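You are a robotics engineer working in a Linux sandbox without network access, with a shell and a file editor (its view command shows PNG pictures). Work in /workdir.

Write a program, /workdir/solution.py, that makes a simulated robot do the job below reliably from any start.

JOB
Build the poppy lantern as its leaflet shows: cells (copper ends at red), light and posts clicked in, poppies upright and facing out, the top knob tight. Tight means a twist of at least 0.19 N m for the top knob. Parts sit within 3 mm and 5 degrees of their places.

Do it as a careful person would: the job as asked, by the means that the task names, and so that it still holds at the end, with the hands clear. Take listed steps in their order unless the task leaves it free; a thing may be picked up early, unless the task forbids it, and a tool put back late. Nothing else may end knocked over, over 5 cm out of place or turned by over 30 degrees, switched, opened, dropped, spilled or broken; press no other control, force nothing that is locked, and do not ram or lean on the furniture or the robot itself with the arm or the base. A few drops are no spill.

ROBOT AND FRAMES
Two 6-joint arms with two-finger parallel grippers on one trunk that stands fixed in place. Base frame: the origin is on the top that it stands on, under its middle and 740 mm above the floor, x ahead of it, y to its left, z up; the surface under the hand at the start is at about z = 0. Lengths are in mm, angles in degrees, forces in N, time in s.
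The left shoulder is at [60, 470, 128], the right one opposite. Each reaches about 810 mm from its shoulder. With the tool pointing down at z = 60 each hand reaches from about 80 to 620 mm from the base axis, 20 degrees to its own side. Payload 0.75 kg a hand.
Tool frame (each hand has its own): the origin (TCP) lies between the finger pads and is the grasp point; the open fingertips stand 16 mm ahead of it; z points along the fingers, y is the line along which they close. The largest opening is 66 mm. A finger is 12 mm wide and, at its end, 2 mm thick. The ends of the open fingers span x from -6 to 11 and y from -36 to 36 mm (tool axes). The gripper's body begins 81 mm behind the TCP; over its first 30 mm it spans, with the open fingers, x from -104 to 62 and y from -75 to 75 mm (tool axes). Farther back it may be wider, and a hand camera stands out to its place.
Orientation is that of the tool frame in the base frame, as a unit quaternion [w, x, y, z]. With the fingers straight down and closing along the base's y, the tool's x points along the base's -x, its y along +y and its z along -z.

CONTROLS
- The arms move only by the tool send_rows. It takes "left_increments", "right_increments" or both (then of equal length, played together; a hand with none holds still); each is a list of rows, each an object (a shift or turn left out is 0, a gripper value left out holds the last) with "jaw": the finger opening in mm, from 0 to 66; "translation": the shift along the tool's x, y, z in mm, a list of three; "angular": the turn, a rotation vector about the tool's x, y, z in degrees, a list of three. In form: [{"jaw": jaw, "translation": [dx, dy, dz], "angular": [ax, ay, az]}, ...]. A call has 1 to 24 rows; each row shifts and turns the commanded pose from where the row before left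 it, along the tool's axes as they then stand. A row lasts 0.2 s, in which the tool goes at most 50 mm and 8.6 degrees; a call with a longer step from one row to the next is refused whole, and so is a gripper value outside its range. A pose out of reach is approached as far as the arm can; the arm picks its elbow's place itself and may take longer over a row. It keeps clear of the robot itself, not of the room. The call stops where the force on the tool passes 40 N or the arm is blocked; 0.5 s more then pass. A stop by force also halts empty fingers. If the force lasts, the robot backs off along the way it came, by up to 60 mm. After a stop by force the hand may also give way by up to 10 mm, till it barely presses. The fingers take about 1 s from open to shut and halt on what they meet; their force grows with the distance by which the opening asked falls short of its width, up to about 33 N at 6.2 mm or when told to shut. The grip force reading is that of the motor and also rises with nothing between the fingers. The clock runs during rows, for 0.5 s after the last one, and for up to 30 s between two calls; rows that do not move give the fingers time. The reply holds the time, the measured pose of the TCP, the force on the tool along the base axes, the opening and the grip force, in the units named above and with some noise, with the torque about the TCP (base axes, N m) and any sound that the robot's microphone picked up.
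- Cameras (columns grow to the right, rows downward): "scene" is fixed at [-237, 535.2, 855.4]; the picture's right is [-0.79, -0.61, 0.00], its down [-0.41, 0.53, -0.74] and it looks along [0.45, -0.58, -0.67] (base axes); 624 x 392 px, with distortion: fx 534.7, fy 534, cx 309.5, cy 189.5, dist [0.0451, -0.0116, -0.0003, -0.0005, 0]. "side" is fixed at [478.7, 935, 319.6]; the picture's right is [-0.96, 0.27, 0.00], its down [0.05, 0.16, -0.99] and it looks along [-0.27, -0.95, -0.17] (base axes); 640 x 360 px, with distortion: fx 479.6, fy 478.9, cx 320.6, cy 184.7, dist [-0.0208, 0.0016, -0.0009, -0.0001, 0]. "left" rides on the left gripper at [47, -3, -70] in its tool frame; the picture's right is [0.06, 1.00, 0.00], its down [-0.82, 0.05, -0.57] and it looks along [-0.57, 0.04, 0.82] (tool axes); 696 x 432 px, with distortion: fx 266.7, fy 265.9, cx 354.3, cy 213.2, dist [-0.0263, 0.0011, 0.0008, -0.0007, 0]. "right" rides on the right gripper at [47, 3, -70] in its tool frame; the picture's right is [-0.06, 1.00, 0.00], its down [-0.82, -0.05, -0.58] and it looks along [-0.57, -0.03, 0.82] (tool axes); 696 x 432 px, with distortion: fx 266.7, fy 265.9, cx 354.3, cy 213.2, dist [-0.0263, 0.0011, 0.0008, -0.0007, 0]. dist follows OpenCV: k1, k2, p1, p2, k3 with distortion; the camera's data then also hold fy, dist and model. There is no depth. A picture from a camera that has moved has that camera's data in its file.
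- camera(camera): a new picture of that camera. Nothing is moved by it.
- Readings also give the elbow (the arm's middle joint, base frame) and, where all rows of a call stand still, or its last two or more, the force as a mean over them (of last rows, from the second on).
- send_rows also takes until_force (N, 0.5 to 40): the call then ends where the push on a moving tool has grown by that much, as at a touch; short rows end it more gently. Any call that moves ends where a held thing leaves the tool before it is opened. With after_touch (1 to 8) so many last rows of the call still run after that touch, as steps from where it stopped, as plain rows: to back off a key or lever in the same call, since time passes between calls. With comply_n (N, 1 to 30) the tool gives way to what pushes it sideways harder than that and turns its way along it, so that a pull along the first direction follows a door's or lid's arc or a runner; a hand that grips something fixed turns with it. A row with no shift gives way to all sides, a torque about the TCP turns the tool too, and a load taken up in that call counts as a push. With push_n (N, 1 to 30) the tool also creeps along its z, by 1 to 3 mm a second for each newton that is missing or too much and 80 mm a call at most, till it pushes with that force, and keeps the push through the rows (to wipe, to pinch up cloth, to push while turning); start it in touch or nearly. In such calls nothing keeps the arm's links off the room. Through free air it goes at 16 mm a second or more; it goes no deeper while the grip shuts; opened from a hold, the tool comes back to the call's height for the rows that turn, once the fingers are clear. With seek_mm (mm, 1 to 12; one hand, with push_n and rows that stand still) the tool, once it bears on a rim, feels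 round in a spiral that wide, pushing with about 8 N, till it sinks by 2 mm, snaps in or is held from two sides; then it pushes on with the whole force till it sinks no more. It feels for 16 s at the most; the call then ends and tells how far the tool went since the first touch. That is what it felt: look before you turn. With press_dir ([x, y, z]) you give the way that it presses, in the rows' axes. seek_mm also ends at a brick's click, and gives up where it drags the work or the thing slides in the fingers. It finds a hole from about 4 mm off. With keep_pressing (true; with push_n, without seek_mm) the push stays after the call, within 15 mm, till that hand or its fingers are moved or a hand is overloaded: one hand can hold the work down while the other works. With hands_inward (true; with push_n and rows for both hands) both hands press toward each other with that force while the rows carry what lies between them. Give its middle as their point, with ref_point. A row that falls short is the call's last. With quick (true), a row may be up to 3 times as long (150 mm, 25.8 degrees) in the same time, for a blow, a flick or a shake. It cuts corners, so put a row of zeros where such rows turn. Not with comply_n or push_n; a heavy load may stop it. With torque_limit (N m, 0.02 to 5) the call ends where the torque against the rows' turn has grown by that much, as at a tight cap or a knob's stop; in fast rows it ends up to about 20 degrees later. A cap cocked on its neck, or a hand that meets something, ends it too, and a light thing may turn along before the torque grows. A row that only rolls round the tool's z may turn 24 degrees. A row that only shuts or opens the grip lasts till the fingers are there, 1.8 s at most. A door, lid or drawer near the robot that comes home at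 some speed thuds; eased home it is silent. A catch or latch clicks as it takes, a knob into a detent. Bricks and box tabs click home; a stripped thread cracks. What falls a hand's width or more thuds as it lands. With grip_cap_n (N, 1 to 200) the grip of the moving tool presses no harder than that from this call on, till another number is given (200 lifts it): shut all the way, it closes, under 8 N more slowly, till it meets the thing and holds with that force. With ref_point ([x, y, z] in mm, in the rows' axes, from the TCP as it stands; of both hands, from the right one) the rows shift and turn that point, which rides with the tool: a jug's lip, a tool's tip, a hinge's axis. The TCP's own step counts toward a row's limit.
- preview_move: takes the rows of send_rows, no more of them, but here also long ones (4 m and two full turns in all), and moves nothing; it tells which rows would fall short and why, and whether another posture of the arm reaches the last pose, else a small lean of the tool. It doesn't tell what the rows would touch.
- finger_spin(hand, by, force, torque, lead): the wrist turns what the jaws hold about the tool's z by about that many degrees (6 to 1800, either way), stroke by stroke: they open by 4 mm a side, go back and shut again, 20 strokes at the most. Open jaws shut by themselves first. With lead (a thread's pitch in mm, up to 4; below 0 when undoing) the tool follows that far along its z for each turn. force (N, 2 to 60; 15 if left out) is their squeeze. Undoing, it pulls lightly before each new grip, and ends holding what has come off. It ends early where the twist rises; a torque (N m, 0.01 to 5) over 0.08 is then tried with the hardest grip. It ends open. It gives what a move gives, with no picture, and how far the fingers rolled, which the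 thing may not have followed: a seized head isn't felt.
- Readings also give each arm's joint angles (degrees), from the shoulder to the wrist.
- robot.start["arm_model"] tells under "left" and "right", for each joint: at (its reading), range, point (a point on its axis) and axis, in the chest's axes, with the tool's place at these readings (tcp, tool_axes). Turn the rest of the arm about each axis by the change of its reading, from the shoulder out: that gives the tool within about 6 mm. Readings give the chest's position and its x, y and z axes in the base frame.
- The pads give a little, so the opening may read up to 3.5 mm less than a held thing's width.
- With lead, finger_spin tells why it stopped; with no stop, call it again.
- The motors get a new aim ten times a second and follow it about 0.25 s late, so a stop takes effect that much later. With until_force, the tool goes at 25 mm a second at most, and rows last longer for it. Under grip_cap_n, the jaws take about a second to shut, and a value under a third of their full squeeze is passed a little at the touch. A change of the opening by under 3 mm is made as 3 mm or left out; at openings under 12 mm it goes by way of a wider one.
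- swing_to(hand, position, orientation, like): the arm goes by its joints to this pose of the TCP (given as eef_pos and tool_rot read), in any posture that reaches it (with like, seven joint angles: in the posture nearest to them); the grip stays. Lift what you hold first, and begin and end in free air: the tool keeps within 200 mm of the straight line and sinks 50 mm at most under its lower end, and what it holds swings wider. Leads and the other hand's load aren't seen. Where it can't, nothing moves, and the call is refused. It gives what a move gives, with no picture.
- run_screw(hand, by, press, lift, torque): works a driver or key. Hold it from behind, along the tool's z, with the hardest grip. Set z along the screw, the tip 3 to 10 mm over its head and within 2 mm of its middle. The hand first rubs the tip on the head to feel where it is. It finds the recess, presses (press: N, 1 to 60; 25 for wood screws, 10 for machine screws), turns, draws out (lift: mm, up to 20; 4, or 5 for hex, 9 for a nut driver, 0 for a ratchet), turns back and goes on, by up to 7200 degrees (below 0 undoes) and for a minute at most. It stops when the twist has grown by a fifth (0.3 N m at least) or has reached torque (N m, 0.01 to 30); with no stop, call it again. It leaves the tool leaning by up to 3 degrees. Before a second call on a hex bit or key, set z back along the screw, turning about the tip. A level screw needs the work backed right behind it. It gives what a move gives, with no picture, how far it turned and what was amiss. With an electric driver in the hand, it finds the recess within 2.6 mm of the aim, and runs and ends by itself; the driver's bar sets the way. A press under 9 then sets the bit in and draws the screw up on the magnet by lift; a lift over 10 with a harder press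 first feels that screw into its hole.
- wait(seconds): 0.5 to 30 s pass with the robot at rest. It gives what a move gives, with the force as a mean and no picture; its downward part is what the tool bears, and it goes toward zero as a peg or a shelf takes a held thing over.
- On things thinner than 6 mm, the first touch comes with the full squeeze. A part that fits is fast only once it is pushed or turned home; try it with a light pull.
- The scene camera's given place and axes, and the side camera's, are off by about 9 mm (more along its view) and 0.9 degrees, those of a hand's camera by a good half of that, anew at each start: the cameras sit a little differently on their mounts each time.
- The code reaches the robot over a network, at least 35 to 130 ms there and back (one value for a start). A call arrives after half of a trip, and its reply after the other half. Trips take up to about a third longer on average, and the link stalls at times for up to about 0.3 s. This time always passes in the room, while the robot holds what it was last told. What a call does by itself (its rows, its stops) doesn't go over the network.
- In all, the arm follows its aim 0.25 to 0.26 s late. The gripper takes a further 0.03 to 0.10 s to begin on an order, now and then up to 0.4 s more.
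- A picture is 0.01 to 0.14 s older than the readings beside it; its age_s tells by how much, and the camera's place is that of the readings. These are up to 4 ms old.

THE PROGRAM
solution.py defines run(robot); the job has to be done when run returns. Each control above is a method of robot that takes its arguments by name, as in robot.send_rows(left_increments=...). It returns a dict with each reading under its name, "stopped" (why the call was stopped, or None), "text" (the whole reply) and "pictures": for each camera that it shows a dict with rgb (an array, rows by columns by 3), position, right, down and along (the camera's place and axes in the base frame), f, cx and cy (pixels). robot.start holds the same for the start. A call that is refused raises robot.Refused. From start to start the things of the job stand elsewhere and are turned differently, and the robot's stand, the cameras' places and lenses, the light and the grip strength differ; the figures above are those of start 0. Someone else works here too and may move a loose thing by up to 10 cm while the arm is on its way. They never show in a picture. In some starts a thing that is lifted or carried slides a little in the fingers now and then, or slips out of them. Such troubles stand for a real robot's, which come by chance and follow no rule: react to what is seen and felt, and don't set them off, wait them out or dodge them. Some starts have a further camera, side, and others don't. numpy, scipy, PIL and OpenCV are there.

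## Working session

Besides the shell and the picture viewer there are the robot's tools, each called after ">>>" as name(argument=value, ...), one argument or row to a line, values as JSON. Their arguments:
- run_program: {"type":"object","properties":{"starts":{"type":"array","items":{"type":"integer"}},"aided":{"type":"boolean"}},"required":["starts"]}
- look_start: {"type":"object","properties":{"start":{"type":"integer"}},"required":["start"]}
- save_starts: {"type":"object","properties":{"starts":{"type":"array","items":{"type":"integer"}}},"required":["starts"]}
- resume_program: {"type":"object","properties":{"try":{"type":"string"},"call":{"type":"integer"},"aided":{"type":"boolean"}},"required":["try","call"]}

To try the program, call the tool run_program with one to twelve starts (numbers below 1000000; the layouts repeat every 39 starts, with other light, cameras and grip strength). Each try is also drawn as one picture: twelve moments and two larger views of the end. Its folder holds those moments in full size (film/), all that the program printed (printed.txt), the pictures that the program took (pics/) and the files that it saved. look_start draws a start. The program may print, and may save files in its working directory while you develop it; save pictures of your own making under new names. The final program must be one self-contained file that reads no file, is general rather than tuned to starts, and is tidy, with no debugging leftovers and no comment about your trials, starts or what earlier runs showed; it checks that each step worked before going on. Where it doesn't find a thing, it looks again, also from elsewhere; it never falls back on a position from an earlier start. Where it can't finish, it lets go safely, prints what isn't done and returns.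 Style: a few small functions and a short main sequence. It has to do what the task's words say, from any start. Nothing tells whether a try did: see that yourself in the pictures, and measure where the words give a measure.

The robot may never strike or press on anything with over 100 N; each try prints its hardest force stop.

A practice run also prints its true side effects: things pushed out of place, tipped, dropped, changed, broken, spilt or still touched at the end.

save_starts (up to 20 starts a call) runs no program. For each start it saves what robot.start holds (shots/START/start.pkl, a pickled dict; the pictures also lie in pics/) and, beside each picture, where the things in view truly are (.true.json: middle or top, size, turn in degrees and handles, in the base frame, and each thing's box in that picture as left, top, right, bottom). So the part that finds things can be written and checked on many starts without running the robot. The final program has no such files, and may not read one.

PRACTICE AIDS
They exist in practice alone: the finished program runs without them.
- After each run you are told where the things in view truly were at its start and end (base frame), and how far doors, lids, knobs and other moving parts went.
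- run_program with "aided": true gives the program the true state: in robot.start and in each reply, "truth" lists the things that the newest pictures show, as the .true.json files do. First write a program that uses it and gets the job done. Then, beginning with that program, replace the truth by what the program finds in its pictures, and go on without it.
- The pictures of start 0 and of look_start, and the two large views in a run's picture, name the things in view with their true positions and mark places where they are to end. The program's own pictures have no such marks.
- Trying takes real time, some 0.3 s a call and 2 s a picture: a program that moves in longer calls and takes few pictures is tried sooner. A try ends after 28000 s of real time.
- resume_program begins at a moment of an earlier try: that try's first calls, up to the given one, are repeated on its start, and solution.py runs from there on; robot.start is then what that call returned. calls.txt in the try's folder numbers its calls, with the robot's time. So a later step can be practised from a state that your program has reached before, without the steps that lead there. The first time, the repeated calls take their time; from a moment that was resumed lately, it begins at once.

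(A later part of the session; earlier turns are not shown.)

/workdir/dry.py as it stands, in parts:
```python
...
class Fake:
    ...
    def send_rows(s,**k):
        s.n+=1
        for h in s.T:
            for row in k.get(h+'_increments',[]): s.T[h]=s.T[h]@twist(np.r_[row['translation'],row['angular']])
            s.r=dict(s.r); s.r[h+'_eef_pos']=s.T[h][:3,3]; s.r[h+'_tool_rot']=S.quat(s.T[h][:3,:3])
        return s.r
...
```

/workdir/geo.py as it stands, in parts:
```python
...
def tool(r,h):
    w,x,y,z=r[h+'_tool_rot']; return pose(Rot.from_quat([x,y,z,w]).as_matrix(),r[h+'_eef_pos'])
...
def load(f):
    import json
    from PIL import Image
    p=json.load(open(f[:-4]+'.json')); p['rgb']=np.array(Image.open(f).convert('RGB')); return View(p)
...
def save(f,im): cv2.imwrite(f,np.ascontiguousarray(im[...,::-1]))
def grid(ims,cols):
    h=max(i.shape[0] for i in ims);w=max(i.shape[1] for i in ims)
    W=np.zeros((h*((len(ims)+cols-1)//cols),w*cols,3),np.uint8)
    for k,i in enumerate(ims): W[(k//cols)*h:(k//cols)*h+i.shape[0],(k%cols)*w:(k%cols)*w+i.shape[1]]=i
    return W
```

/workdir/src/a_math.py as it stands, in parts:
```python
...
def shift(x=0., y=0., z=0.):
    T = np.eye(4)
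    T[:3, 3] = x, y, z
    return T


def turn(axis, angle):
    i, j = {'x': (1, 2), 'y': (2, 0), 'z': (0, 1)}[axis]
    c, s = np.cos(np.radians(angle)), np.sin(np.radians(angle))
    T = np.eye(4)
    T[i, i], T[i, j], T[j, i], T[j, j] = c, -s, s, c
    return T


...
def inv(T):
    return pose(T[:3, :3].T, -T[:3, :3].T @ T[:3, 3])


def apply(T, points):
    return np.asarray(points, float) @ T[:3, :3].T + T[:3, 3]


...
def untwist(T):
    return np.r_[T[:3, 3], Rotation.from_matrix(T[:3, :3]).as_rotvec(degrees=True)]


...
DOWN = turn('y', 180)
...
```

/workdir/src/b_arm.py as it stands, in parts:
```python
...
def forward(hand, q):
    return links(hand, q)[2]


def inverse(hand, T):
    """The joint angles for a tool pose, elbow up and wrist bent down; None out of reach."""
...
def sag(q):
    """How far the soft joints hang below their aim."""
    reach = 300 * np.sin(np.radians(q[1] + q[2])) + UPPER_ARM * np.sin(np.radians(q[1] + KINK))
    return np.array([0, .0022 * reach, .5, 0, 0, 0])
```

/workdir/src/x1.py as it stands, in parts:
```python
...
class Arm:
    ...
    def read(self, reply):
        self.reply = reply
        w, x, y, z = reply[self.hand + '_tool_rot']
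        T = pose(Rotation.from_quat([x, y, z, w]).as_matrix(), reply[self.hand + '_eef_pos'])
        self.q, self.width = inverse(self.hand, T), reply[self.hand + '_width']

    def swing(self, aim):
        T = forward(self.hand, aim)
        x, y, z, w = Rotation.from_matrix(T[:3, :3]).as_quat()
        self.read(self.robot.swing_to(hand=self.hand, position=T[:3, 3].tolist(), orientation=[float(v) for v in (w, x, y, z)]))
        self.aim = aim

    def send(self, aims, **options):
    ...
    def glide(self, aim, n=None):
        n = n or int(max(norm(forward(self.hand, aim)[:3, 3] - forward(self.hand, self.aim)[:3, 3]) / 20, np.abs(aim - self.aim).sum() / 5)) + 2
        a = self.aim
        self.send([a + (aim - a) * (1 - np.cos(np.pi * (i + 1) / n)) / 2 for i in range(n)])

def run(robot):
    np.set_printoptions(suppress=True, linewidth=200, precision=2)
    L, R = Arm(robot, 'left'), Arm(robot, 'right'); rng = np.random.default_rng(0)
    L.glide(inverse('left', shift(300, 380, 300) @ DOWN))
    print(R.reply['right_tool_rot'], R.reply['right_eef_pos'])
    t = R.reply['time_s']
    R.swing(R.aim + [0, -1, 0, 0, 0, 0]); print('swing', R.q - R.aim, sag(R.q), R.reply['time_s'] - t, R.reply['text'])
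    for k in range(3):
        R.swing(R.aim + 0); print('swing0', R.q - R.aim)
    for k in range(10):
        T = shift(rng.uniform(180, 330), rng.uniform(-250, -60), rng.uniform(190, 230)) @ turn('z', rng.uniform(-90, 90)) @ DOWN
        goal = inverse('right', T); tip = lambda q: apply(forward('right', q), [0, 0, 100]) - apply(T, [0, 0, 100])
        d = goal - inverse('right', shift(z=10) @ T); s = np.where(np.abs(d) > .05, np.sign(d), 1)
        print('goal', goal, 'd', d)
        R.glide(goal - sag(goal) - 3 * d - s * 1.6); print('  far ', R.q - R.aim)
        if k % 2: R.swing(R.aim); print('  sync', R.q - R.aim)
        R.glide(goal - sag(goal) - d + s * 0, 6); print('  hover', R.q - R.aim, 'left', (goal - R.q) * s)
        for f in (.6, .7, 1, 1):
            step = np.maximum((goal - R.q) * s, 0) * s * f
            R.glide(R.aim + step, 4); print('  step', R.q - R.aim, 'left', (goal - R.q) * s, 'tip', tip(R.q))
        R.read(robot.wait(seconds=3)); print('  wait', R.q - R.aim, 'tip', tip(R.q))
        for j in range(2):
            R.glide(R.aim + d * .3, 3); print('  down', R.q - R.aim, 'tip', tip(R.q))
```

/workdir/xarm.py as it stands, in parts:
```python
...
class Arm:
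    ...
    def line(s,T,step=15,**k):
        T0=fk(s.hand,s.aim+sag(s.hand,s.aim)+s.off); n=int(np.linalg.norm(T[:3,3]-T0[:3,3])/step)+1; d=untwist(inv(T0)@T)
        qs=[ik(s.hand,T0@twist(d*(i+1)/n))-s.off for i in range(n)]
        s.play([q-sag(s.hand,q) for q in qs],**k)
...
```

>>> run_program(
  starts=[0],
)

```text
start 0: the program ran to its end; ended at 209 s after 106 calls; force stops 0; side effects: none; picture: runs/010_start0/film.png
truly, at the start (base frame, mm): lantern base middle [229.0, -102.0, 21.0], turned -97.0 degrees; poppy pane middle [135.0, 119.0, 52.0], turned -124.0 degrees; poppy pane middle [165.0, 98.0, 52.0], turned -124.0 degrees; poppy pane middle [199.0, 75.0, 52.0], turned -124.0 degrees; poppy pane middle [229.0, 55.0, 52.0], turned -124.0 degrees; top frame middle [373.0, -337.0, 24.0], turned -166.0 degrees; lantern roof middle [395.0, -104.0, 19.0], turned -91.0 degrees; lantern cell middle [90.0, -111.0, 7.0], turned 85.0 degrees; lantern cell middle [129.0, -312.0, 13.0], turned 145.0 degrees; light stick middle [408.0, -213.0, 10.0], turned -140.0 degrees; grooved post middle [238.0, -260.0, 65.0], turned -90.0 degrees; grooved post middle [238.0, -299.0, 65.0], turned -90.0 degrees; grooved post middle [237.0, -338.0, 65.0], turned -90.0 degrees; grooved post middle [237.0, -377.0, 65.0], turned -90.0 degrees; top knob middle [374.0, 98.0, 15.0], turned 141.0 degrees; spacer sleeve middle [360.0, 456.0, 26.0], turned 90.0 degrees
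truly, at the end (base frame, mm): lantern base middle [229.0, -102.0, 21.0], turned -97.0 degrees; poppy pane middle [135.0, 119.0, 52.0], turned -124.0 degrees; poppy pane middle [165.0, 98.0, 52.0], turned -124.0 degrees; poppy pane middle [199.0, 75.0, 52.0], turned -124.0 degrees; poppy pane middle [229.0, 55.0, 52.0], turned -124.0 degrees; top frame middle [373.0, -337.0, 24.0], turned -166.0 degrees; lantern roof middle [395.0, -104.0, 19.0], turned -91.0 degrees; lantern cell middle [90.0, -111.0, 7.0], turned 85.0 degrees; lantern cell middle [129.0, -312.0, 13.0], turned 145.0 degrees; light stick middle [408.0, -213.0, 10.0], turned -140.0 degrees; grooved post middle [238.0, -260.0, 65.0], turned -90.0 degrees; grooved post middle [238.0, -299.0, 65.0], turned -90.0 degrees; grooved post middle [237.0, -338.0, 65.0], turned -90.0 degrees; grooved post middle [237.0, -377.0, 65.0], turned -90.0 degrees; top knob middle [374.0, 98.0, 15.0], turned 141.0 degrees; motor driver middle [276.0, 375.0, 22.0], turned -90.0 degrees
21  1.74 -0.17 -0.16  0.5  -0.05] left [0.21 0.9  2.66 0.16 2.44 0.05]
  step [-0.2   1.9  -0.24 -0.13  0.51 -0.06] left [0.07 0.51 1.13 0.03 0.98 0.03] tip [0.87 0.16 2.26]
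  step [-0.12  1.73 -0.17 -0.01  0.54  0.05] left [-0.05 -0.01  0.27 -0.11  0.32 -0.09] tip [-0.93  0.25  1.46]
  step [-0.13  1.64 -0.02  0.08  0.33  0.05] left [-0.05 -0.1  -0.15 -0.19 -0.21 -0.09] tip [-0.96  1.04 -0.04]
  step [-0.07  1.58  0.07 -0.03  0.26  0.1 ] left [-0.1  -0.16 -0.23 -0.09 -0.28 -0.15] tip [-0.86  0.91 -0.04]
  wait [-0.07  1.53  0.09 -0.03  0.28  0.1 ] tip [-0.96  0.71  0.16]
  down [-0.04  1.58 -0.23 -0.14  0.5   0.13] tip [-0.46  0.87 -1.54]
  down [-0.06  1.55 -0.01 -0.07  0.47  0.11] tip [-1.2   0.11 -5.44]
goal [ 68.55   4.68  87.44  -0.    87.88 102.71] d [ 0.    0.04  1.86 -0.   -1.9   0.  ]
  far  [-0.27  1.44  0.78  0.2  -0.24 -0.12]
  hover [-0.18  0.09  0.16 -0.27  0.16 -0.37] left [0.18 0.8  2.2  0.27 2.06 0.37]
  step [-0.15  0.14  0.06 -0.01  0.13  0.02] left [ 0.05  0.27  0.97 -0.15  0.79 -0.24] tip [-0.02  1.24  6.89]
  step [-0.19 -0.03  0.44 -0.03 -0.17  0.12] left [ 0.05  0.24 -0.08 -0.13 -0.06 -0.34] tip [-0.34  0.06  1.19]
  step [-0.18  0.35  0.38 -0.08 -0.04 -0.04] left [-0.01 -0.37 -0.02 -0.08  0.07 -0.18] tip [-0.69 -0.39 -2.61]
  step [-0.17  0.36  0.36 -0.08  0.04 -0.03] left [-0.02 -0.39 -0.   -0.08  0.08 -0.19] tip [-0.69 -0.29 -2.61]
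  wait [-0.15  0.38  0.34 -0.08  0.04 -0.01] tip [-0.79 -0.19 -2.61]
  down [-0.16  0.35 -0.16 -0.07  0.45 -0.16] tip [-0.63  0.3  -2.81]
  down [-0.07  0.39 -0.08 -0.08  0.44 -0.07] tip [-1.29  0.01 -6.51]
goal [63.63 15.02 70.2  -0.   94.79 89.22] d [ 0.   -0.22  2.24  0.   -2.02  0.  ]
  far  [-0.02  0.28  0.86  0.1  -0.25 -0.02]
  sync [-0.03  0.31  0.81  0.1  -0.23 -0.02]
  hover [-0.1   1.88 -0.2  -0.28  0.42 -0.07] left [0.1  1.15 2.95 0.28 2.44 0.07]
  step [-0.03  1.87 -0.28 -0.11  0.5  -0.06] left [-0.03  0.45  1.26 -0.06  1.06  0.02] tip [-0.26  0.65  3.14]
  step [-0.08  1.82 -0.   -0.05  0.22 -0.12] left [ 0.02  0.09  0.1  -0.11  0.04  0.06] tip [-0.27  0.44 -0.16]
  step [-0.08  1.86 -0.08 -0.05  0.29 -0.17] left [ 0.01  0.03  0.08 -0.11  0.07  0.05] tip [-0.47  0.24  0.14]
  step [-0.1   1.82  0.01 -0.05  0.27 -0.23] left [ 0.01 -0.04 -0.09 -0.11 -0.02  0.06] tip [-0.57 -0.06 -0.16]
  wait [-0.07  1.72  0.04 -0.03  0.22 -0.21] tip [-0.83  0.14  0.44]
  down [-0.03  1.69 -0.03 -0.11  0.19 -0.17] tip [-0.49  0.49 -1.96]
  down [-0.06  1.74  0.02 -0.05  0.33 -0.2 ] tip [-1.07 -0.46 -5.66]
```

```bash
cd /workdir && head -62 runs/010_start0/printed.txt | cut -c1-900
```

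```text
[-0.004, 0.0, 1.0, -0.003] [281.4, -365.3, 295.6]
swing [ 0.03  0.95  0.53 -0.15  0.    0.  ] [0.   0.53 0.5  0.   0.   0.  ] 4.6 time_s: 4.6
left_eef_pos: [303.7, 380.2, 295.4]
left_tool_rot: [-0.007, 0.001, 1.0, 0.004]
left_wrist_force: [7.6, -3.3, 4.1]
left_torque: [-0.01, -0.3, 0.01]
left_width: 66.0
left_gripper_force: 0.1
left_joint angles: [20.3, -17.0, 0.0, 94.9, -0.1, 103.0, 20.1]
left_elbow: [31.3, 480.9, 432.0]
right_eef_pos: [279.9, -366.4, 298.0]
right_tool_rot: [0.001, 0.0, 1.0, -0.002]
right_wrist_force: [3.7, 1.0, 0.3]
right_torque: [-0.06, 0.14, 0.03]
right_width: 66.0
right_gripper_force: 0.0
right_joint angles: [25.4, -20.5, 0.0, 97.4, -0.2, 103.1, 25.3]
right_elbow: [16.1, -490.9, 430.0]
chest position: [-0.0, 0.0, 128.1]
chest axes: [[1.0, 0.0, 0.0], [0.0, 1.0, 0.0], [0.0, 0.0, 1.0]]
swing0 [-0.05  0.89  0.52 -0.04  0.02 -0.06]
swing0 [-0.05  0.89  0.49 -0.04  0.04 -0.06]
swing0 [-0.01  0.83  0.55 -0.09 -0.05 -0.03]
goal [ 51.53  -2.02  99.35  -0.    82.67 138.55] d [ 0.    0.21  1.68 -0.   -1.89  0.  ]
  far  [-0.04  0.25  0.61 -0.01  0.03 -0.01]
  hover [ 0.03  0.02  0.04 -0.43  0.31  0.28] left [-0.03  0.95  2.14  0.43  2.2  -0.28]
  step [ 0.11 -0.07  0.3  -0.41  0.06  0.34] left [-0.11  0.47  0.6   0.16  0.62 -0.34] tip [0.45 0.28 5.96]
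  step [ 0.03  0.03  0.23 -0.02  0.13  0.21] left [-0.03  0.04  0.25 -0.34  0.26 -0.21] tip [-1.48  1.35  1.56]
  step [ 0.03  0.02  0.17 -0.02  0.17  0.21] left [-0.03  0.01  0.05 -0.35  0.04 -0.21] tip [-1.48  1.35  0.36]
  step [ 0.03  0.04  0.17 -0.02  0.11  0.21] left [-0.03 -0.03  0.   -0.35 -0.05 -0.21] tip [-1.38  1.45 -0.14]
  wait [ 0.1   0.04  0.32 -0.14 -0.03  0.29] tip [-1.33  1.22 -0.94]
  down [ 0.01  0.07  0.08 -0.02  0.18  0.18] tip [-1.18  1.45 -2.84]
  down [ 0.01  0.09  0.08 -0.02  0.16  0.18] tip [-1.18  1.45 -5.94]
goal [58.4  21.01 63.72 -0.   95.27 17.1 ] d [ 0.   -0.26  2.33  0.   -2.07  0.  ]
  far  [-0.15  0.48  0.49  0.16  0.12  0.49]
  sync [-0.15  0.51  0.46  0.16  0.13  0.5 ]
  hover [-0.04  1.8   0.2  -0.15  0.07 -0.11] left [0.04 1.05 2.63 0.15 2.14 0.11]
  step [-0.08  2.22 -0.52 -0.08  0.72 -0.18] left [ 0.05  0.84  1.77 -0.01  1.5   0.11] tip [0.47 0.03 2.44]
  step [-0.05  2.08 -0.17 -0.18  0.41 -0.2 ] left [-0.01  0.11  0.18  0.09  0.14  0.05] tip [ 0.38 -0.11  0.03]
  step [-0.04  2.16 -0.34 -0.27  0.57 -0.25] left [-0.02  0.08  0.17  0.09  0.16  0.05] tip [ 0.28 -0.21  0.23]
  step [-0.01  2.06 -0.19 -0.35  0.43  0.14] left [-0.05 -0.1  -0.15  0.07 -0.14 -0.39] tip [-0.    0.05  0.03]
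  wait [-0.09  1.92 -0.12 -0.09  0.45  0.08] tip [-0.83  0.05  0.84]
  down [-0.1   1.85  0.14 -0.09  0.26  0.07] tip [-0.93 -0.25 -2.96]
  down [-0.09  1.95 -0.1  -0.09  0.4   0.08] tip [-0.83  0.05 -5.56]
goal [ 63.12  17.5   67.45  -0.    95.05 152.63] d [ 0.   -0.24  2.28  0.   -2.04  0.  ]
  far  [-0.12  1.53  1.09  0.18 -0.54 -0.07]
  hover [-0.17  1.84 -0.01 -0.08  0.16 -0.01] left [0.17 1.1  2.79 0.08 2.2  0.01]
  step [-0.17  2.13 -0.44 -0.13  0.6   0.09] left [ 0.07  0.73  1.54  0.08  1.32 -0.09] tip [ 0.98 -0.11  2.37]
  step [-0.22  1.98 -0.1   0.15  0.29 -0.05] left [ 0.07  0.07  0.12 -0.25  0.09  0.04] tip [-0.67  0.48  0.07]
  step [-0.12  1.94 -0.04  0.15  0.32  0.08] left [-0.1  -0.05 -0.06 -0.25  0.03 -0.13] tip [-2.07  0.58  0.07]
  step [-0.11  1.91 -0.04  0.15  0.37  0.09] left [-0.11 -0.07 -0.06 -0.25  0.05 -0.14] tip [-2.17  0.48  0.27]
  wait [-0.07  1.69  0.15  0.08  0.18  0.13] tip [-2.09  0.56  0.97]
  down [-0.15  1.81 -0.29  0.19  0.47  0.06] tip [-1.83  1.   -0.63]
  down [-0.04  1.83 -0.14  0.01  0.48  0.15] tip [-2.09  0.18 -4.63]
goal [ 42.32  -4.37  96.76  -0.    87.62 100.7 ] d [ 0.    0.05  1.86 -0.   -1.9   0.  ]
  far  [ 0.23  1.26  0.2   0.11 -0.25  0.52]
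  sync [ 0.08  1.1   0.38  0.11 -0.27  0.38]
  hover [-0.01 -0.12  0.31 -0.25 -0.01 -0.24] left [0.01 0.9  2.05 0.25 1.9  0.24]
  step [-0.11 -0.04  0.2   0.07  0.16 -0.23] left [ 0.1   0.28  0.93 -0.22  0.92  0.08] tip [-0.19  0.54  6.52]
  step [-0.05  0.02  0.22 -0.11  0.06 -0.14] left [-0.03  0.03  0.25 -0.04  0.18 -0.06] tip [0.09 0.59 1.51]
  step [-0.17  0.27  0.23  0.03 -0.02 -0.27] left [ 0.09 -0.25 -0.   -0.18 -0.07  0.07] tip [-0.06  0.54 -1.49]
  step [-0.22  0.33  0.18 -0.01  0.08 -0.3 ] left [ 0.05 -0.31  0.04 -0.14  0.02  0.03] tip [-0.25  0.36 -1.58]
```

```bash
cd /workdir && python3 - <<'E'
s=open('src/x1.py').read()
s=s[:s.index('def run(')]+'''
def run(robot):
    np.set_printoptions(suppress=True, linewidth=200, precision=2)
    L, R = Arm(robot, 'left'), Arm(robot, 'right'); log = []
    L.glide(inverse('left', shift(300, 380, 300) @ DOWN))
    T = shift(260, -130, 170) @ turn('z', 20) @ DOWN; q0 = inverse('right', T)
    R.glide(q0); R.swing(q0)
    def note(tag): log.append((tag, R.aim.copy(), {k: v for k, v in R.reply.items() if k.startswith('right') or k == 'time_s'}))
    for k in range(12): R.read(robot.wait(seconds=.5)); note('wait')
    tri = np.r_[1:11, 9:-11:-1, -9:1] / 10
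    for j, amp in ((3, 1.2), (4, 1.2), (0, .8), (1, 1.6), (2, 1.2)):
        for a in tri: R.glide(q0 + np.eye(6)[j] * a * amp, 2); note('j%d' % j)
    for j in (0, 1):
        for a in tri: R.glide(inverse('right', shift(*(np.eye(3)[j] * a * 6)) @ T), 2); note('t%d' % j)
    for k in range(12): R.read(robot.wait(seconds=.5)); note('wait')
    pickle.dump(log, open('log.pkl', 'wb'))
'''
open('src/x1.py','w').write(s)
E
cat src/a_math.py src/b_arm.py src/x1.py > solution.py
```

```text
(no output)
```

>>> run_program(
  starts=[0],
)

```text
start 0: the program ran to its end; ended at 317 s after 307 calls; force stops 0; side effects: none; picture: runs/011_start0/film.png
truly, at the start (base frame, mm): lantern base middle [229.0, -102.0, 21.0], turned -97.0 degrees; poppy pane middle [135.0, 119.0, 52.0], turned -124.0 degrees; poppy pane middle [165.0, 98.0, 52.0], turned -124.0 degrees; poppy pane middle [199.0, 75.0, 52.0], turned -124.0 degrees; poppy pane middle [229.0, 55.0, 52.0], turned -124.0 degrees; top frame middle [373.0, -337.0, 24.0], turned -166.0 degrees; lantern roof middle [395.0, -104.0, 19.0], turned -91.0 degrees; lantern cell middle [90.0, -111.0, 7.0], turned 85.0 degrees; lantern cell middle [129.0, -312.0, 13.0], turned 145.0 degrees; light stick middle [408.0, -213.0, 10.0], turned -140.0 degrees; grooved post middle [238.0, -260.0, 65.0], turned -90.0 degrees; grooved post middle [238.0, -299.0, 65.0], turned -90.0 degrees; grooved post middle [237.0, -338.0, 65.0], turned -90.0 degrees; grooved post middle [237.0, -377.0, 65.0], turned -90.0 degrees; top knob middle [374.0, 98.0, 15.0], turned 141.0 degrees; spacer sleeve middle [360.0, 456.0, 26.0], turned 90.0 degrees
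truly, at the end (base frame, mm): lantern base middle [229.0, -102.0, 21.0], turned -97.0 degrees; poppy pane middle [135.0, 119.0, 52.0], turned -124.0 degrees; poppy pane middle [165.0, 98.0, 52.0], turned -124.0 degrees; poppy pane middle [199.0, 75.0, 52.0], turned -124.0 degrees; poppy pane middle [229.0, 55.0, 52.0], turned -124.0 degrees; top frame middle [373.0, -337.0, 24.0], turned -166.0 degrees; lantern roof middle [395.0, -104.0, 19.0], turned -91.0 degrees; lantern cell middle [90.0, -111.0, 7.0], turned 85.0 degrees; lantern cell middle [129.0, -312.0, 13.0], turned 145.0 degrees; light stick middle [408.0, -213.0, 10.0], turned -140.0 degrees; grooved post middle [238.0, -260.0, 65.0], turned -90.0 degrees; grooved post middle [238.0, -299.0, 65.0], turned -90.0 degrees; grooved post middle [237.0, -338.0, 65.0], turned -90.0 degrees; grooved post middle [237.0, -377.0, 65.0], turned -90.0 degrees; top knob middle [374.0, 98.0, 15.0], turned 141.0 degrees; parts stand middle [193.0, -318.0, 10.0], turned -90.0 degrees
```

```bash
cd /workdir && cat > plot.py <<'E'
import numpy as np, cv2
COL=[(200,0,0),(0,150,0),(0,0,220),(200,120,0),(160,0,160),(0,150,150),(0,0,0)]
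def plot(series,title='',w=420,h=300):
    im=np.full((h,w,3),255,np.uint8); X=np.concatenate([s[0] for s in series]);Y=np.concatenate([s[1] for s in series])
    x0,x1,y0,y1=X.min(),X.max(),Y.min(),Y.max(); x1+=1e-9;y1+=1e-9
    f=lambda x,y:(int(40+(x-x0)/(x1-x0)*(w-50)),int(h-20-(y-y0)/(y1-y0)*(h-40)))
    for y in np.linspace(y0,y1,5): cv2.line(im,f(x0,y),f(x1,y),(225,225,225)); cv2.putText(im,'%.2f'%y,(0,f(x0,y)[1]),0,.35,(0,0,0))
    for x in np.linspace(x0,x1,5): cv2.putText(im,'%.2f'%x,(f(x,y0)[0]-20,h-4),0,.35,(0,0,0))
    for s,c in zip(series,COL*3):
        P=[f(x,y) for x,y in zip(*s)]
        for a,b in zip(P,P[1:]): cv2.line(im,a,b,c,1,cv2.LINE_AA)
        for a in P: cv2.circle(im,a,2,c,-1)
    cv2.putText(im,title,(45,12),0,.45,(0,0,0)); return im
E
python3 - <<'E'
import pickle,numpy as np, solution as S
from geo import *
from plot import plot
np.set_printoptions(suppress=True,linewidth=200,precision=2)
L=pickle.load(open('runs/011_start0/log.pkl','rb'))
tag=np.array([l[0] for l in L]); A=np.array([l[1] for l in L]); J=np.array([l[2]['right_joint angles'] for l in L])[:,[0,1,3,4,5,6]]; Q=np.array([S.inverse('right',tool(l[2],'right')) for l in L]); P=np.array([l[2]['right_eef_pos'] for l in L])
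for i in range(8): print(J[i],Q[i],P[i],L[i][2]['right_tool_rot'],S.forward('right',J[i])[:3,3])
print('J-Q',(J-Q).mean(0),(J-Q).std(0))
I=[]
for j in (3,4,0,1,2):
    k=tag=='j%d'%j; I.append(plot([(A[k,j]-A[0,j],J[k,m]-A[0,m]) for m in range(6)],'aim j%d: joints (r g b o m c)'%(j+1)))
for j in (0,1):
    k=tag=='t%d'%j; a=np.array([S.forward('right',q)[j,3] for q in A[k]]); I.append(plot([(a-a[-1],P[k,m]-P[0,m]) for m in range(3)],'aim xyz %d'%j))
k=tag=='wait'; I.append(plot([(np.arange(k.sum()),P[k,m]-P[0,m]) for m in range(3)],'wait'))
save('v/a.png',grid(I,4))
E
```

```text
[59.3  7.9 92.4  0.3 81.  39.3] [59.32  7.91 92.38  0.19 81.07 39.36] [ 258.8 -133.7  163.4] [-0.009, -0.173, 0.985, -0.008] [ 258.65 -133.4   163.38]
[59.3  7.9 92.4  0.3 81.  39.3] [59.29  7.88 92.4   0.26 81.   39.33] [ 258.8 -133.5  163.5] [-0.009, -0.173, 0.985, -0.007] [ 258.65 -133.4   163.38]
[59.3  7.9 92.4  0.3 81.  39.3] [59.33  7.85 92.42  0.18 80.93 39.38] [ 258.9 -133.4  163.6] [-0.008, -0.173, 0.985, -0.007] [ 258.65 -133.4   163.38]
[59.3  7.9 92.3  0.3 81.  39.3] [59.3   7.9  92.34  0.17 80.97 39.35] [ 259.2 -133.3  163.7] [-0.008, -0.173, 0.985, -0.007] [ 258.88 -133.02  163.89]
[59.3  7.9 92.3  0.3 81.  39.3] [59.3   7.92 92.29  0.17 80.99 39.34] [ 259.3 -133.2  163.8] [-0.008, -0.173, 0.985, -0.007] [ 258.88 -133.02  163.89]
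[59.3  7.9 92.3  0.3 81.  39.3] [59.3   7.93 92.26  0.17 81.02 39.35] [ 259.3 -133.1  163.9] [-0.008, -0.173, 0.985, -0.007] [ 258.88 -133.02  163.89]
[59.3  8.  92.3  0.3 81.  39.3] [59.31  7.97 92.19  0.17 81.05 39.35] [ 259.4 -132.9  164. ] [-0.008, -0.173, 0.985, -0.007] [ 258.91 -132.97  163.21]
[59.3  8.  92.2  0.3 81.  39.3] [59.31  7.99 92.16  0.18 81.06 39.36] [ 259.4 -132.8  164. ] [-0.008, -0.173, 0.985, -0.007] [ 259.14 -132.59  163.71]
J-Q [-0.01  0.03  0.02  0.03  0.   -0.04] [0.03 0.04 0.06 0.05 0.06 0.06]
```

View /workdir/v/a.png

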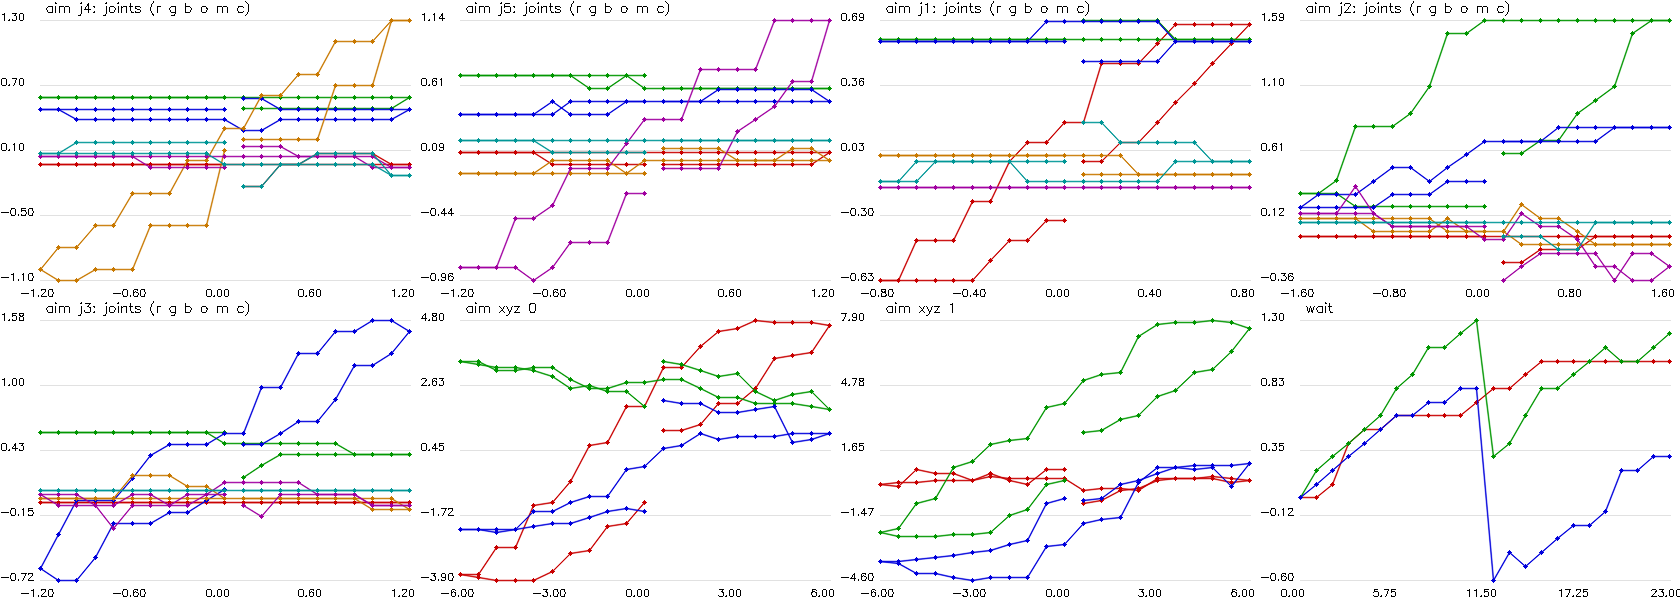

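```bash
cd /workdir && python3 - <<'E'
s=open('src/x1.py').read()
s=s[:s.index('def run(')]+'''
def run(robot):
    np.set_printoptions(suppress=True, linewidth=200, precision=2)
    L, R = Arm(robot, 'left'), Arm(robot, 'right'); log = []; rng = np.random.default_rng(0)
    L.glide(inverse('left', shift(300, 380, 300) @ DOWN))
    T = shift(260, -130, 170) @ turn('z', 20) @ DOWN; q0 = inverse('right', T)
    R.glide(q0); R.swing(q0)
    def note(tag): log.append((tag, R.aim.copy(), {k: v for k, v in R.reply.items() if k.startswith('right') or k == 'time_s'}))
    tri = np.r_[1:11, 9:-11:-1, -9:1] / 10
    b = np.array([0, -.6, 0, 0, 0, 0])
    for j, amp in ((3, 1.2), (4, 1.2), (0, .8), (2, 1.2)):
        for a in tri:
            q = q0 + np.eye(6)[j] * a * amp; R.send([q + b, q]); note('j%d' % j)
    for k in range(12):
        T = shift(rng.uniform(180, 330), rng.uniform(-250, -60), rng.uniform(130, 230)) @ turn('z', rng.uniform(-90, 90)) @ DOWN
        goal = inverse('right', T); tip = lambda q: apply(forward('right', q), [0, 0, 100]) - apply(T, [0, 0, 100])
        d = goal - inverse('right', shift(z=8) @ T); s = np.where(np.abs(d) > .05, np.sign(d), 1); b = np.array([0, .3, .3, 0, 0, 0]) * -s
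        b = np.array([0, -.6 * s[1], 0, 0, 0, 0])
        R.glide(goal - sag(goal) - 3 * d - s * [1, 2.5, 1, 1.3, 1, 1.2])
        R.glide(goal - sag(goal) - d, 6); R.send([R.aim + b, R.aim]); print(k, s, ' hover', R.q - R.aim, 'left', (goal - R.q) * s)
        for f in (.7, 1, 1):
            q = R.aim + np.maximum((goal - R.q) * s, 0) * s * f
            R.send([(q + R.aim) / 2, q + b, q]); print('  step left', (goal - R.q) * s, 'tip', tip(R.q))
        q = R.aim + d * .4; R.send([(q + R.aim) / 2, q + b, q]); print('  down', 'tip', tip(R.q))
    pickle.dump(log, open('log.pkl', 'wb'))
'''
open('src/x1.py','w').write(s)
E
cat src/a_math.py src/b_arm.py src/x1.py > solution.py
```

```text
(no output)
```

>>> run_program(
  starts=[0],
)

```text
start 0: the program ran to its end; ended at 331 s after 253 calls; force stops 0; side effects: none; picture: runs/012_start0/film.png
truly, at the start (base frame, mm): lantern base middle [229.0, -102.0, 21.0], turned -97.0 degrees; poppy pane middle [135.0, 119.0, 52.0], turned -124.0 degrees; poppy pane middle [165.0, 98.0, 52.0], turned -124.0 degrees; poppy pane middle [199.0, 75.0, 52.0], turned -124.0 degrees; poppy pane middle [229.0, 55.0, 52.0], turned -124.0 degrees; top frame middle [373.0, -337.0, 24.0], turned -166.0 degrees; lantern roof middle [395.0, -104.0, 19.0], turned -91.0 degrees; lantern cell middle [90.0, -111.0, 7.0], turned 85.0 degrees; lantern cell middle [129.0, -312.0, 13.0], turned 145.0 degrees; light stick middle [408.0, -213.0, 10.0], turned -140.0 degrees; grooved post middle [238.0, -260.0, 65.0], turned -90.0 degrees; grooved post middle [238.0, -299.0, 65.0], turned -90.0 degrees; grooved post middle [237.0, -338.0, 65.0], turned -90.0 degrees; grooved post middle [237.0, -377.0, 65.0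], turned -90.0 degrees; top knob middle [374.0, 98.0, 15.0], turned 141.0 degrees; spacer sleeve middle [360.0, 456.0, 26.0], turned 90.0 degrees
truly, at the end (base frame, mm): lantern base middle [229.0, -102.0, 21.0], turned -97.0 degrees; poppy pane middle [135.0, 119.0, 52.0], turned -124.0 degrees; poppy pane middle [165.0, 98.0, 52.0], turned -124.0 degrees; poppy pane middle [199.0, 75.0, 52.0], turned -124.0 degrees; poppy pane middle [229.0, 55.0, 52.0], turned -124.0 degrees; top frame middle [373.0, -337.0, 24.0], turned -166.0 degrees; lantern roof middle [395.0, -104.0, 19.0], turned -91.0 degrees; lantern cell middle [90.0, -111.0, 7.0], turned 85.0 degrees; lantern cell middle [129.0, -312.0, 13.0], turned 145.0 degrees; light stick middle [408.0, -213.0, 10.0], turned -140.0 degrees; grooved post middle [238.0, -260.0, 65.0], turned -90.0 degrees; grooved post middle [238.0, -299.0, 65.0], turned -90.0 degrees; grooved post middle [237.0, -338.0, 65.0], turned -90.0 degrees; grooved post middle [237.0, -377.0, 65.0], turned -90.0 degrees; top knob middle [374.0, 98.0, 15.0], turned 141.0 degrees; panel rack middle [182.0, 87.0, 10.0], turned -124.0 degrees
 1.08  1.09  0.55  0.67 -0.81]
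  step left [-0.61  0.56  0.26  0.15  0.1  -0.77] tip [-1.36  2.09  4.05]
  step left [-0.55 -0.24 -0.04 -0.27 -0.06 -0.67] tip [-3.63  1.75 -1.36]
  step left [-0.62 -0.28 -0.05 -0.19 -0.02 -0.6 ] tip [-3.69  1.45 -1.56]
  down tip [-3.98  1.84 -3.86]
6 [ 1.  1.  1.  1. -1.  1.]  hover [ 0.2  -0.73  1.23 -0.24 -1.03  0.23] left [-0.2   1.49  0.83  0.24  0.5  -0.23]
  step left [-0.4   0.54  0.26  0.25  0.15 -0.44] tip [-0.7   1.18  4.79]
  step left [-0.39 -0.24  0.02 -0.16 -0.02 -0.42] tip [-2.54  2.07 -1.42]
  step left [-0.38 -0.29  0.04 -0.29  0.04 -0.42] tip [-3.22  2.28 -1.62]
  down tip [-3.21  2.76 -4.02]
7 [ 1.  1.  1.  1. -1.  1.]  hover [ 0.34 -0.56  1.06 -0.38 -0.87  0.17] left [-0.34  1.52  0.9   0.38  0.64 -0.17]
  step left [-0.32  0.22  0.32 -0.03  0.18 -0.13] tip [-1.53  2.07  3.26]
  step left [-0.38  0.17 -0.04  0.06 -0.03 -0.2 ] tip [-2.    1.28  0.96]
  step left [-0.37 -0.18 -0.11  0.09 -0.08 -0.19] tip [-2.    0.92 -1.84]
  down tip [-1.9   1.32 -4.74]
8 [ 1.  1.  1.  1. -1.  1.]  hover [ 0.39 -0.13  0.59 -0.48 -0.53  0.25] left [-0.39  1.15  1.22  0.48  0.96 -0.25]
  step left [-0.54  0.74  0.13  0.18  0.06 -0.38] tip [-2.17  1.94  5.68]
  step left [-0.51 -0.11  0.14 -0.11  0.15 -0.31] tip [-3.71  1.38 -0.04]
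  step left [-0.5  -0.1  -0.03 -0.12 -0.12 -0.3 ] tip [-3.56  1.78 -0.84]
  down tip [-3.56  2.18 -3.54]
9 [ 1. -1.  1.  1. -1.  1.]  hover [ 0.3   1.02  1.18 -0.31 -0.93  0.33] left [-0.3   0.21  1.07  0.31  0.67 -0.33]
  step left [-0.28  0.03  0.58  0.09  0.41 -0.33] tip [-1.24  1.35  2.8 ]
  step left [-0.35  0.03 -0.02  0.03  0.07 -0.29] tip [-2.42  0.7  -0.3 ]
  step left [-0.33 -0.06 -0.18 -0.   -0.12 -0.28] tip [-2.38  0.9  -0.5 ]
  down tip [-2.28  0.9  -3.4 ]
10 [ 1.  1.  1.  1. -1.  1.]  hover [ 0.31 -0.63  0.83 -0.31 -0.66  0.24] left [-0.31  1.57  1.    0.31  0.85 -0.24]
  step left [-0.32  0.33  0.34 -0.17  0.24 -0.31] tip [-1.73  2.42  3.77]
  step left [-0.38  0.03  0.05 -0.04 -0.02 -0.38] tip [-1.78  1.84  0.47]
  step left [-0.34 -0.01  0.   -0.11  0.04 -0.33] tip [-2.22  1.4  -0.03]
  down tip [-1.88  1.54 -2.93]
11 [ 1.  1.  1.  1. -1.  1.]  hover [ 0.35 -0.19  0.62 -0.43 -0.56  0.33] left [-0.35  1.38  1.08  0.43  0.88 -0.33]
  step left [-0.31  0.61  0.28  0.04  0.15 -0.23] tip [-1.25  2.38  5.99]
  step left [-0.32 -0.25  0.04 -0.19 -0.07 -0.2 ] tip [-2.94  1.67 -1.61]
  step left [-0.3  -0.23 -0.19 -0.12 -0.2  -0.19] tip [-2.8   0.77 -2.71]
  down tip [-3.04  1.47 -4.51]
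```

```bash
cd /workdir && head -24 runs/012_start0/printed.txt; cat > t13.py <<'E'
import pickle,numpy as np, solution as S,sys
from geo import *
from plot import plot
L=pickle.load(open(sys.argv[1]+'/log.pkl','rb'))
tag=np.array([l[0] for l in L]); A=np.array([l[1] for l in L]); Q=np.array([S.inverse('right',tool(l[2],'right')) for l in L])
I=[]
for j in (3,4,0,2):
    k=tag=='j%d'%j; I.append(plot([(A[k,j]-A[0,j],Q[k,m]-A[0,m]) for m in range(6)],'aim j%d: joints (r g b o m c)'%(j+1)))
save('v/a.png',grid(I,4))
E
python3 t13.py runs/012_start0; head -c 1500 runs/012_start0/calls.txt
```

```text
0 [ 1.  1.  1.  1. -1.  1.]  hover [ 0.32 -0.25  0.81  0.09 -0.8   0.18] left [-0.32  1.46  0.75 -0.09  0.71 -0.18]
  step left [-0.44  0.62  0.17  0.19  0.12 -0.47] tip [-0.37  2.27  4.61]
  step left [-0.47 -0.23  0.22  0.1   0.23 -0.47] tip [-1.87  1.41 -0.3 ]
  step left [-0.44 -0.17 -0.18 -0.38 -0.15 -0.38] tip [-4.05  2.26 -1.89]
  down tip [-2.83  2.03 -4.2 ]
1 [ 1.  1.  1.  1. -1.  1.]  hover [ 0.3  -0.45  1.09 -0.2  -0.86  0.38] left [-0.3   1.42  1.    0.2   0.69 -0.38]
  step left [-0.29  0.33  0.63  0.1   0.45 -0.38] tip [-0.98  1.83  5.94]
  step left [-0.3   0.08 -0.32 -0.02 -0.41 -0.39] tip [-1.87  1.73 -1.06]
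  step left [-0.33 -0.   -0.24 -0.09 -0.31 -0.42] tip [-2.46  1.96 -1.26]
  down tip [-3.09  0.75 -6.36]
2 [ 1. -1.  1.  1. -1.  1.]  hover [ 0.29  1.19  1.01 -0.4  -0.83  0.35] left [-0.29  0.32  1.18  0.4   0.76 -0.35]
  step left [-0.33  0.17  0.47  0.25  0.26 -0.41] tip [-0.72  1.4   1.12]
  step left [-0.3   0.03  0.04 -0.4   0.12 -0.41] tip [-4.15  1.58  0.02]
  step left [-0.33 -0.06 -0.27 -0.36 -0.22 -0.44] tip [-4.11  1.82 -0.98]
  down tip [-4.11  1.52 -3.88]
3 [ 1.  1.  1.  1. -1.  1.]  hover [ 0.16 -0.51  0.98  0.03 -0.79  0.18] left [-0.16  1.38  0.91 -0.03  0.73 -0.18]
  step left [-0.2   0.43  0.18 -0.04  0.13 -0.22] tip [-0.55  1.32  3.44]
  step left [-0.2  -0.07  0.1  -0.    0.03 -0.23] tip [-0.51  1.12  0.13]
  step left [-0.17 -0.16  0.07 -0.07  0.06 -0.19] tip [-0.88  1.04 -0.57]
  down tip [-1.18  1.14 -3.87]
4 [ 1.  1.  1.  1. -1.  1.]  hover [ 0.09 -0.29  0.81 -0.19 -0.83  0.22] left [-0.09  1.44  0.9   0.19  0.63 -0.22]
  step left [-0.29  0.4   0.36  0.17  0.14 -0.54] tip [0.22 2.32 4.74]
  step left [-0.3  -0.02  0.21 -0.26  0.2  -0.48] tip [-2.65  2.27  0.93]
  step left [-0.31 -0.03 -0.39 -0.2  -0.3  -0.49] tip [-3.07  1.27 -2.17]
1 3.8 s send_rows
2 8.8 s send_rows
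3 9.6 s swing_to
4 10.6 s send_rows
5 11.6 s send_rows
6 12.8 s send_rows
7 13.8 s send_rows
8 14.8 s send_rows
9 15.8 s send_rows
10 16.8 s send_rows
11 17.8 s send_rows
12 18.8 s send_rows
13 19.8 s send_rows
14 20.9 s send_rows
15 21.9 s send_rows
16 22.9 s send_rows
17 23.9 s send_rows
18 24.9 s send_rows
19 25.9 s send_rows
20 26.9 s send_rows
21 27.9 s send_rows
22 28.9 s send_rows
23 29.9 s send_rows
24 30.9 s send_rows
25 31.9 s send_rows
26 33.0 s send_rows
27 34.0 s send_rows
28 35.0 s send_rows
29 36.0 s send_rows
30 37.0 s send_rows
31 38.0 s send_rows
32 39.0 s send_rows
33 40.0 s send_rows
34 41.0 s send_rows
35 42.0 s send_rows
36 43.0 s send_rows
37 44.0 s send_rows
38 45.0 s send_rows
39 46.0 s send_rows
40 47.0 s send_rows
41 48.0 s send_rows
42 49.0 s send_rows
43 50.0 s send_rows
44 51.0 s send_rows
45 52.0 s send_rows
46 53.0 s send_rows
47 54.0 s send_rows
48 55.0 s send_rows
49 56.0 s send_rows
50 57.0 s send_rows
51 58.1 s send_rows
52 59.1 s send_rows
53 60.1 s send_rows
54 61.1 s send_rows
55 62.1 s send_rows
56 63.1 s send_rows
57 64.1 s send_rows
58 65.1 s send_rows
59 66.1 s send_rows
60 67.1 s send_rows
61 68.1 s send_rows
62 69.1 s send_rows
63 70.1 s send_rows
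64 71.1 s send_rows
65 72.1 s send_rows
66 73.1 s send_rows
67 74.1 s send_rows
68 75.1 s send_rows
69 76.1 s send_rows
70 77.1 s send_rows
71 78.2 s send_rows
72 79.2 s send_rows
73 80.2 s send_rows
74 81.2 s send_rows
75 82.2 s send_rows
76 83.2 s sen
```

View /workdir/v/a.png

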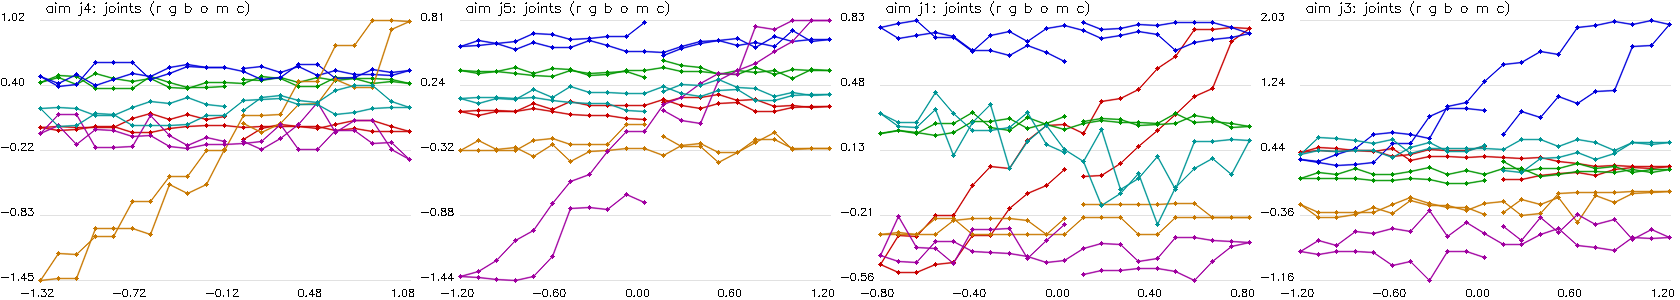

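```bash
cd /workdir && python3 - <<'E'
s=open('src/x1.py').read()
s=s[:s.index('def run(')]+'''
def run(robot):
    np.set_printoptions(suppress=True, linewidth=200, precision=2)
    L, R = Arm(robot, 'left'), Arm(robot, 'right'); log = []; rng = np.random.default_rng(0)
    L.glide(inverse('left', shift(300, 380, 300) @ DOWN))
    T = shift(60, -100, 300) @ turn('z', 90) @ DOWN
    T = shift(400, -470, 200) @ DOWN; q0 = inverse('right', T)
    R.glide(q0); R.swing(q0)
    def rows(v, n):
        R.read(robot.send_rows(right_increments=[{'translation': list(map(float, v[:3])), 'angular': list(map(float, v[3:]))}] * n))
        return untwist(inv(T) @ forward('right', R.q))
    for j, a in ((1, .04), (1, .14), (1, .24), (5, .04), (5, .14), (5, .24), (5, .004)):
        e = np.eye(6)[j]; a0 = rows(e * 1, 3)
        for k in range(4): a1 = rows(e * a, 24)
        print(j, a, 'asked', a * 96, 'got', a1 - a0); R.glide(q0); R.swing(q0)
    for j, a in ((1, .1), (5, .1), (4, .1), (3, .1)):
        e = np.eye(6)[j]; rows(e * 1, 3); out = [rows(e * a, 1) for k in range(26)]
        log.append((j, a, np.array(out))); R.swing(q0)
    for j, a in ((1, .1), (5, .1), (4, .1), (3, .1)):
        e = np.eye(6)[j]; rows(e * 1, 3); out = [rows(e * a + [0, 0, 2, 0, 0, 0], 1) for k in range(20)]
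        log.append((j, a, np.array(out))); R.swing(q0)
    pickle.dump(log, open('log.pkl', 'wb'))
'''
open('src/x1.py','w').write(s)
E
cat src/a_math.py src/b_arm.py src/x1.py > solution.py
```

```text
(no output)
```

>>> run_program(
  starts=[0],
)

```text
start 0: the program ran to its end; ended at 348 s after 252 calls; force stops 0; side effects: none; picture: runs/013_start0/film.png
truly, at the start (base frame, mm): lantern base middle [229.0, -102.0, 21.0], turned -97.0 degrees; poppy pane middle [135.0, 119.0, 52.0], turned -124.0 degrees; poppy pane middle [165.0, 98.0, 52.0], turned -124.0 degrees; poppy pane middle [199.0, 75.0, 52.0], turned -124.0 degrees; poppy pane middle [229.0, 55.0, 52.0], turned -124.0 degrees; top frame middle [373.0, -337.0, 24.0], turned -166.0 degrees; lantern roof middle [395.0, -104.0, 19.0], turned -91.0 degrees; lantern cell middle [90.0, -111.0, 7.0], turned 85.0 degrees; lantern cell middle [129.0, -312.0, 13.0], turned 145.0 degrees; light stick middle [408.0, -213.0, 10.0], turned -140.0 degrees; grooved post middle [238.0, -260.0, 65.0], turned -90.0 degrees; grooved post middle [238.0, -299.0, 65.0], turned -90.0 degrees; grooved post middle [237.0, -338.0, 65.0], turned -90.0 degrees; grooved post middle [237.0, -377.0, 65.0], turned -90.0 degrees; top knob middle [374.0, 98.0, 15.0], turned 141.0 degrees; spacer sleeve middle [360.0, 456.0, 26.0], turned 90.0 degrees
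truly, at the end (base frame, mm): lantern base middle [229.0, -102.0, 21.0], turned -97.0 degrees; poppy pane middle [135.0, 119.0, 52.0], turned -124.0 degrees; poppy pane middle [165.0, 98.0, 52.0], turned -124.0 degrees; poppy pane middle [199.0, 75.0, 52.0], turned -124.0 degrees; poppy pane middle [229.0, 55.0, 52.0], turned -124.0 degrees; top frame middle [373.0, -337.0, 24.0], turned -166.0 degrees; lantern roof middle [395.0, -104.0, 19.0], turned -91.0 degrees; lantern cell middle [90.0, -111.0, 7.0], turned 85.0 degrees; lantern cell middle [129.0, -312.0, 13.0], turned 145.0 degrees; light stick middle [408.0, -213.0, 10.0], turned -140.0 degrees; grooved post middle [238.0, -260.0, 65.0], turned -90.0 degrees; grooved post middle [238.0, -299.0, 65.0], turned -90.0 degrees; grooved post middle [237.0, -338.0, 65.0], turned -90.0 degrees; grooved post middle [237.0, -377.0, 65.0], turned -90.0 degrees; top knob middle [374.0, 98.0, 15.0], turned 141.0 degrees; motor driver middle [276.0, 375.0, 22.0], turned -90.0 degrees
1 0.04 asked 3.84 got [-0.2   0.4   0.1  -0.    0.11  0.  ]
1 0.14 asked 13.440000000000001 got [-0.2   9.    0.3   0.11  0.11  0.  ]
1 0.24 asked 23.04 got [ 0.5  19.   -0.1   0.11  0.11  0.  ]
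5 0.04 asked 3.84 got [ 0.2   0.2   0.3  -0.11  0.    3.79]
5 0.14 asked 13.440000000000001 got [ 0.4   0.2   0.7   0.11 -0.11 13.8 ]
5 0.24 asked 23.04 got [ 0.5   0.5  -0.5   0.12  0.12 22.79]
5 0.004 asked 0.384 got [-0.2  0.2  0.   0.   0.  -0. ]
```

```bash
cd /workdir && python3 - <<'E'
import pickle,numpy as np
from geo import *
from plot import plot
L=pickle.load(open('runs/013_start0/log.pkl','rb'))
save('v/a.png',grid([plot([(np.arange(len(o))*a,o[:,m]-o[0,m]) for m in (0,1,3,4,5)],'axis %d (x r, y g, rx b, ry o, rz m)'%j) for j,a,o in L],4))
E
```

```text
(no output)
```

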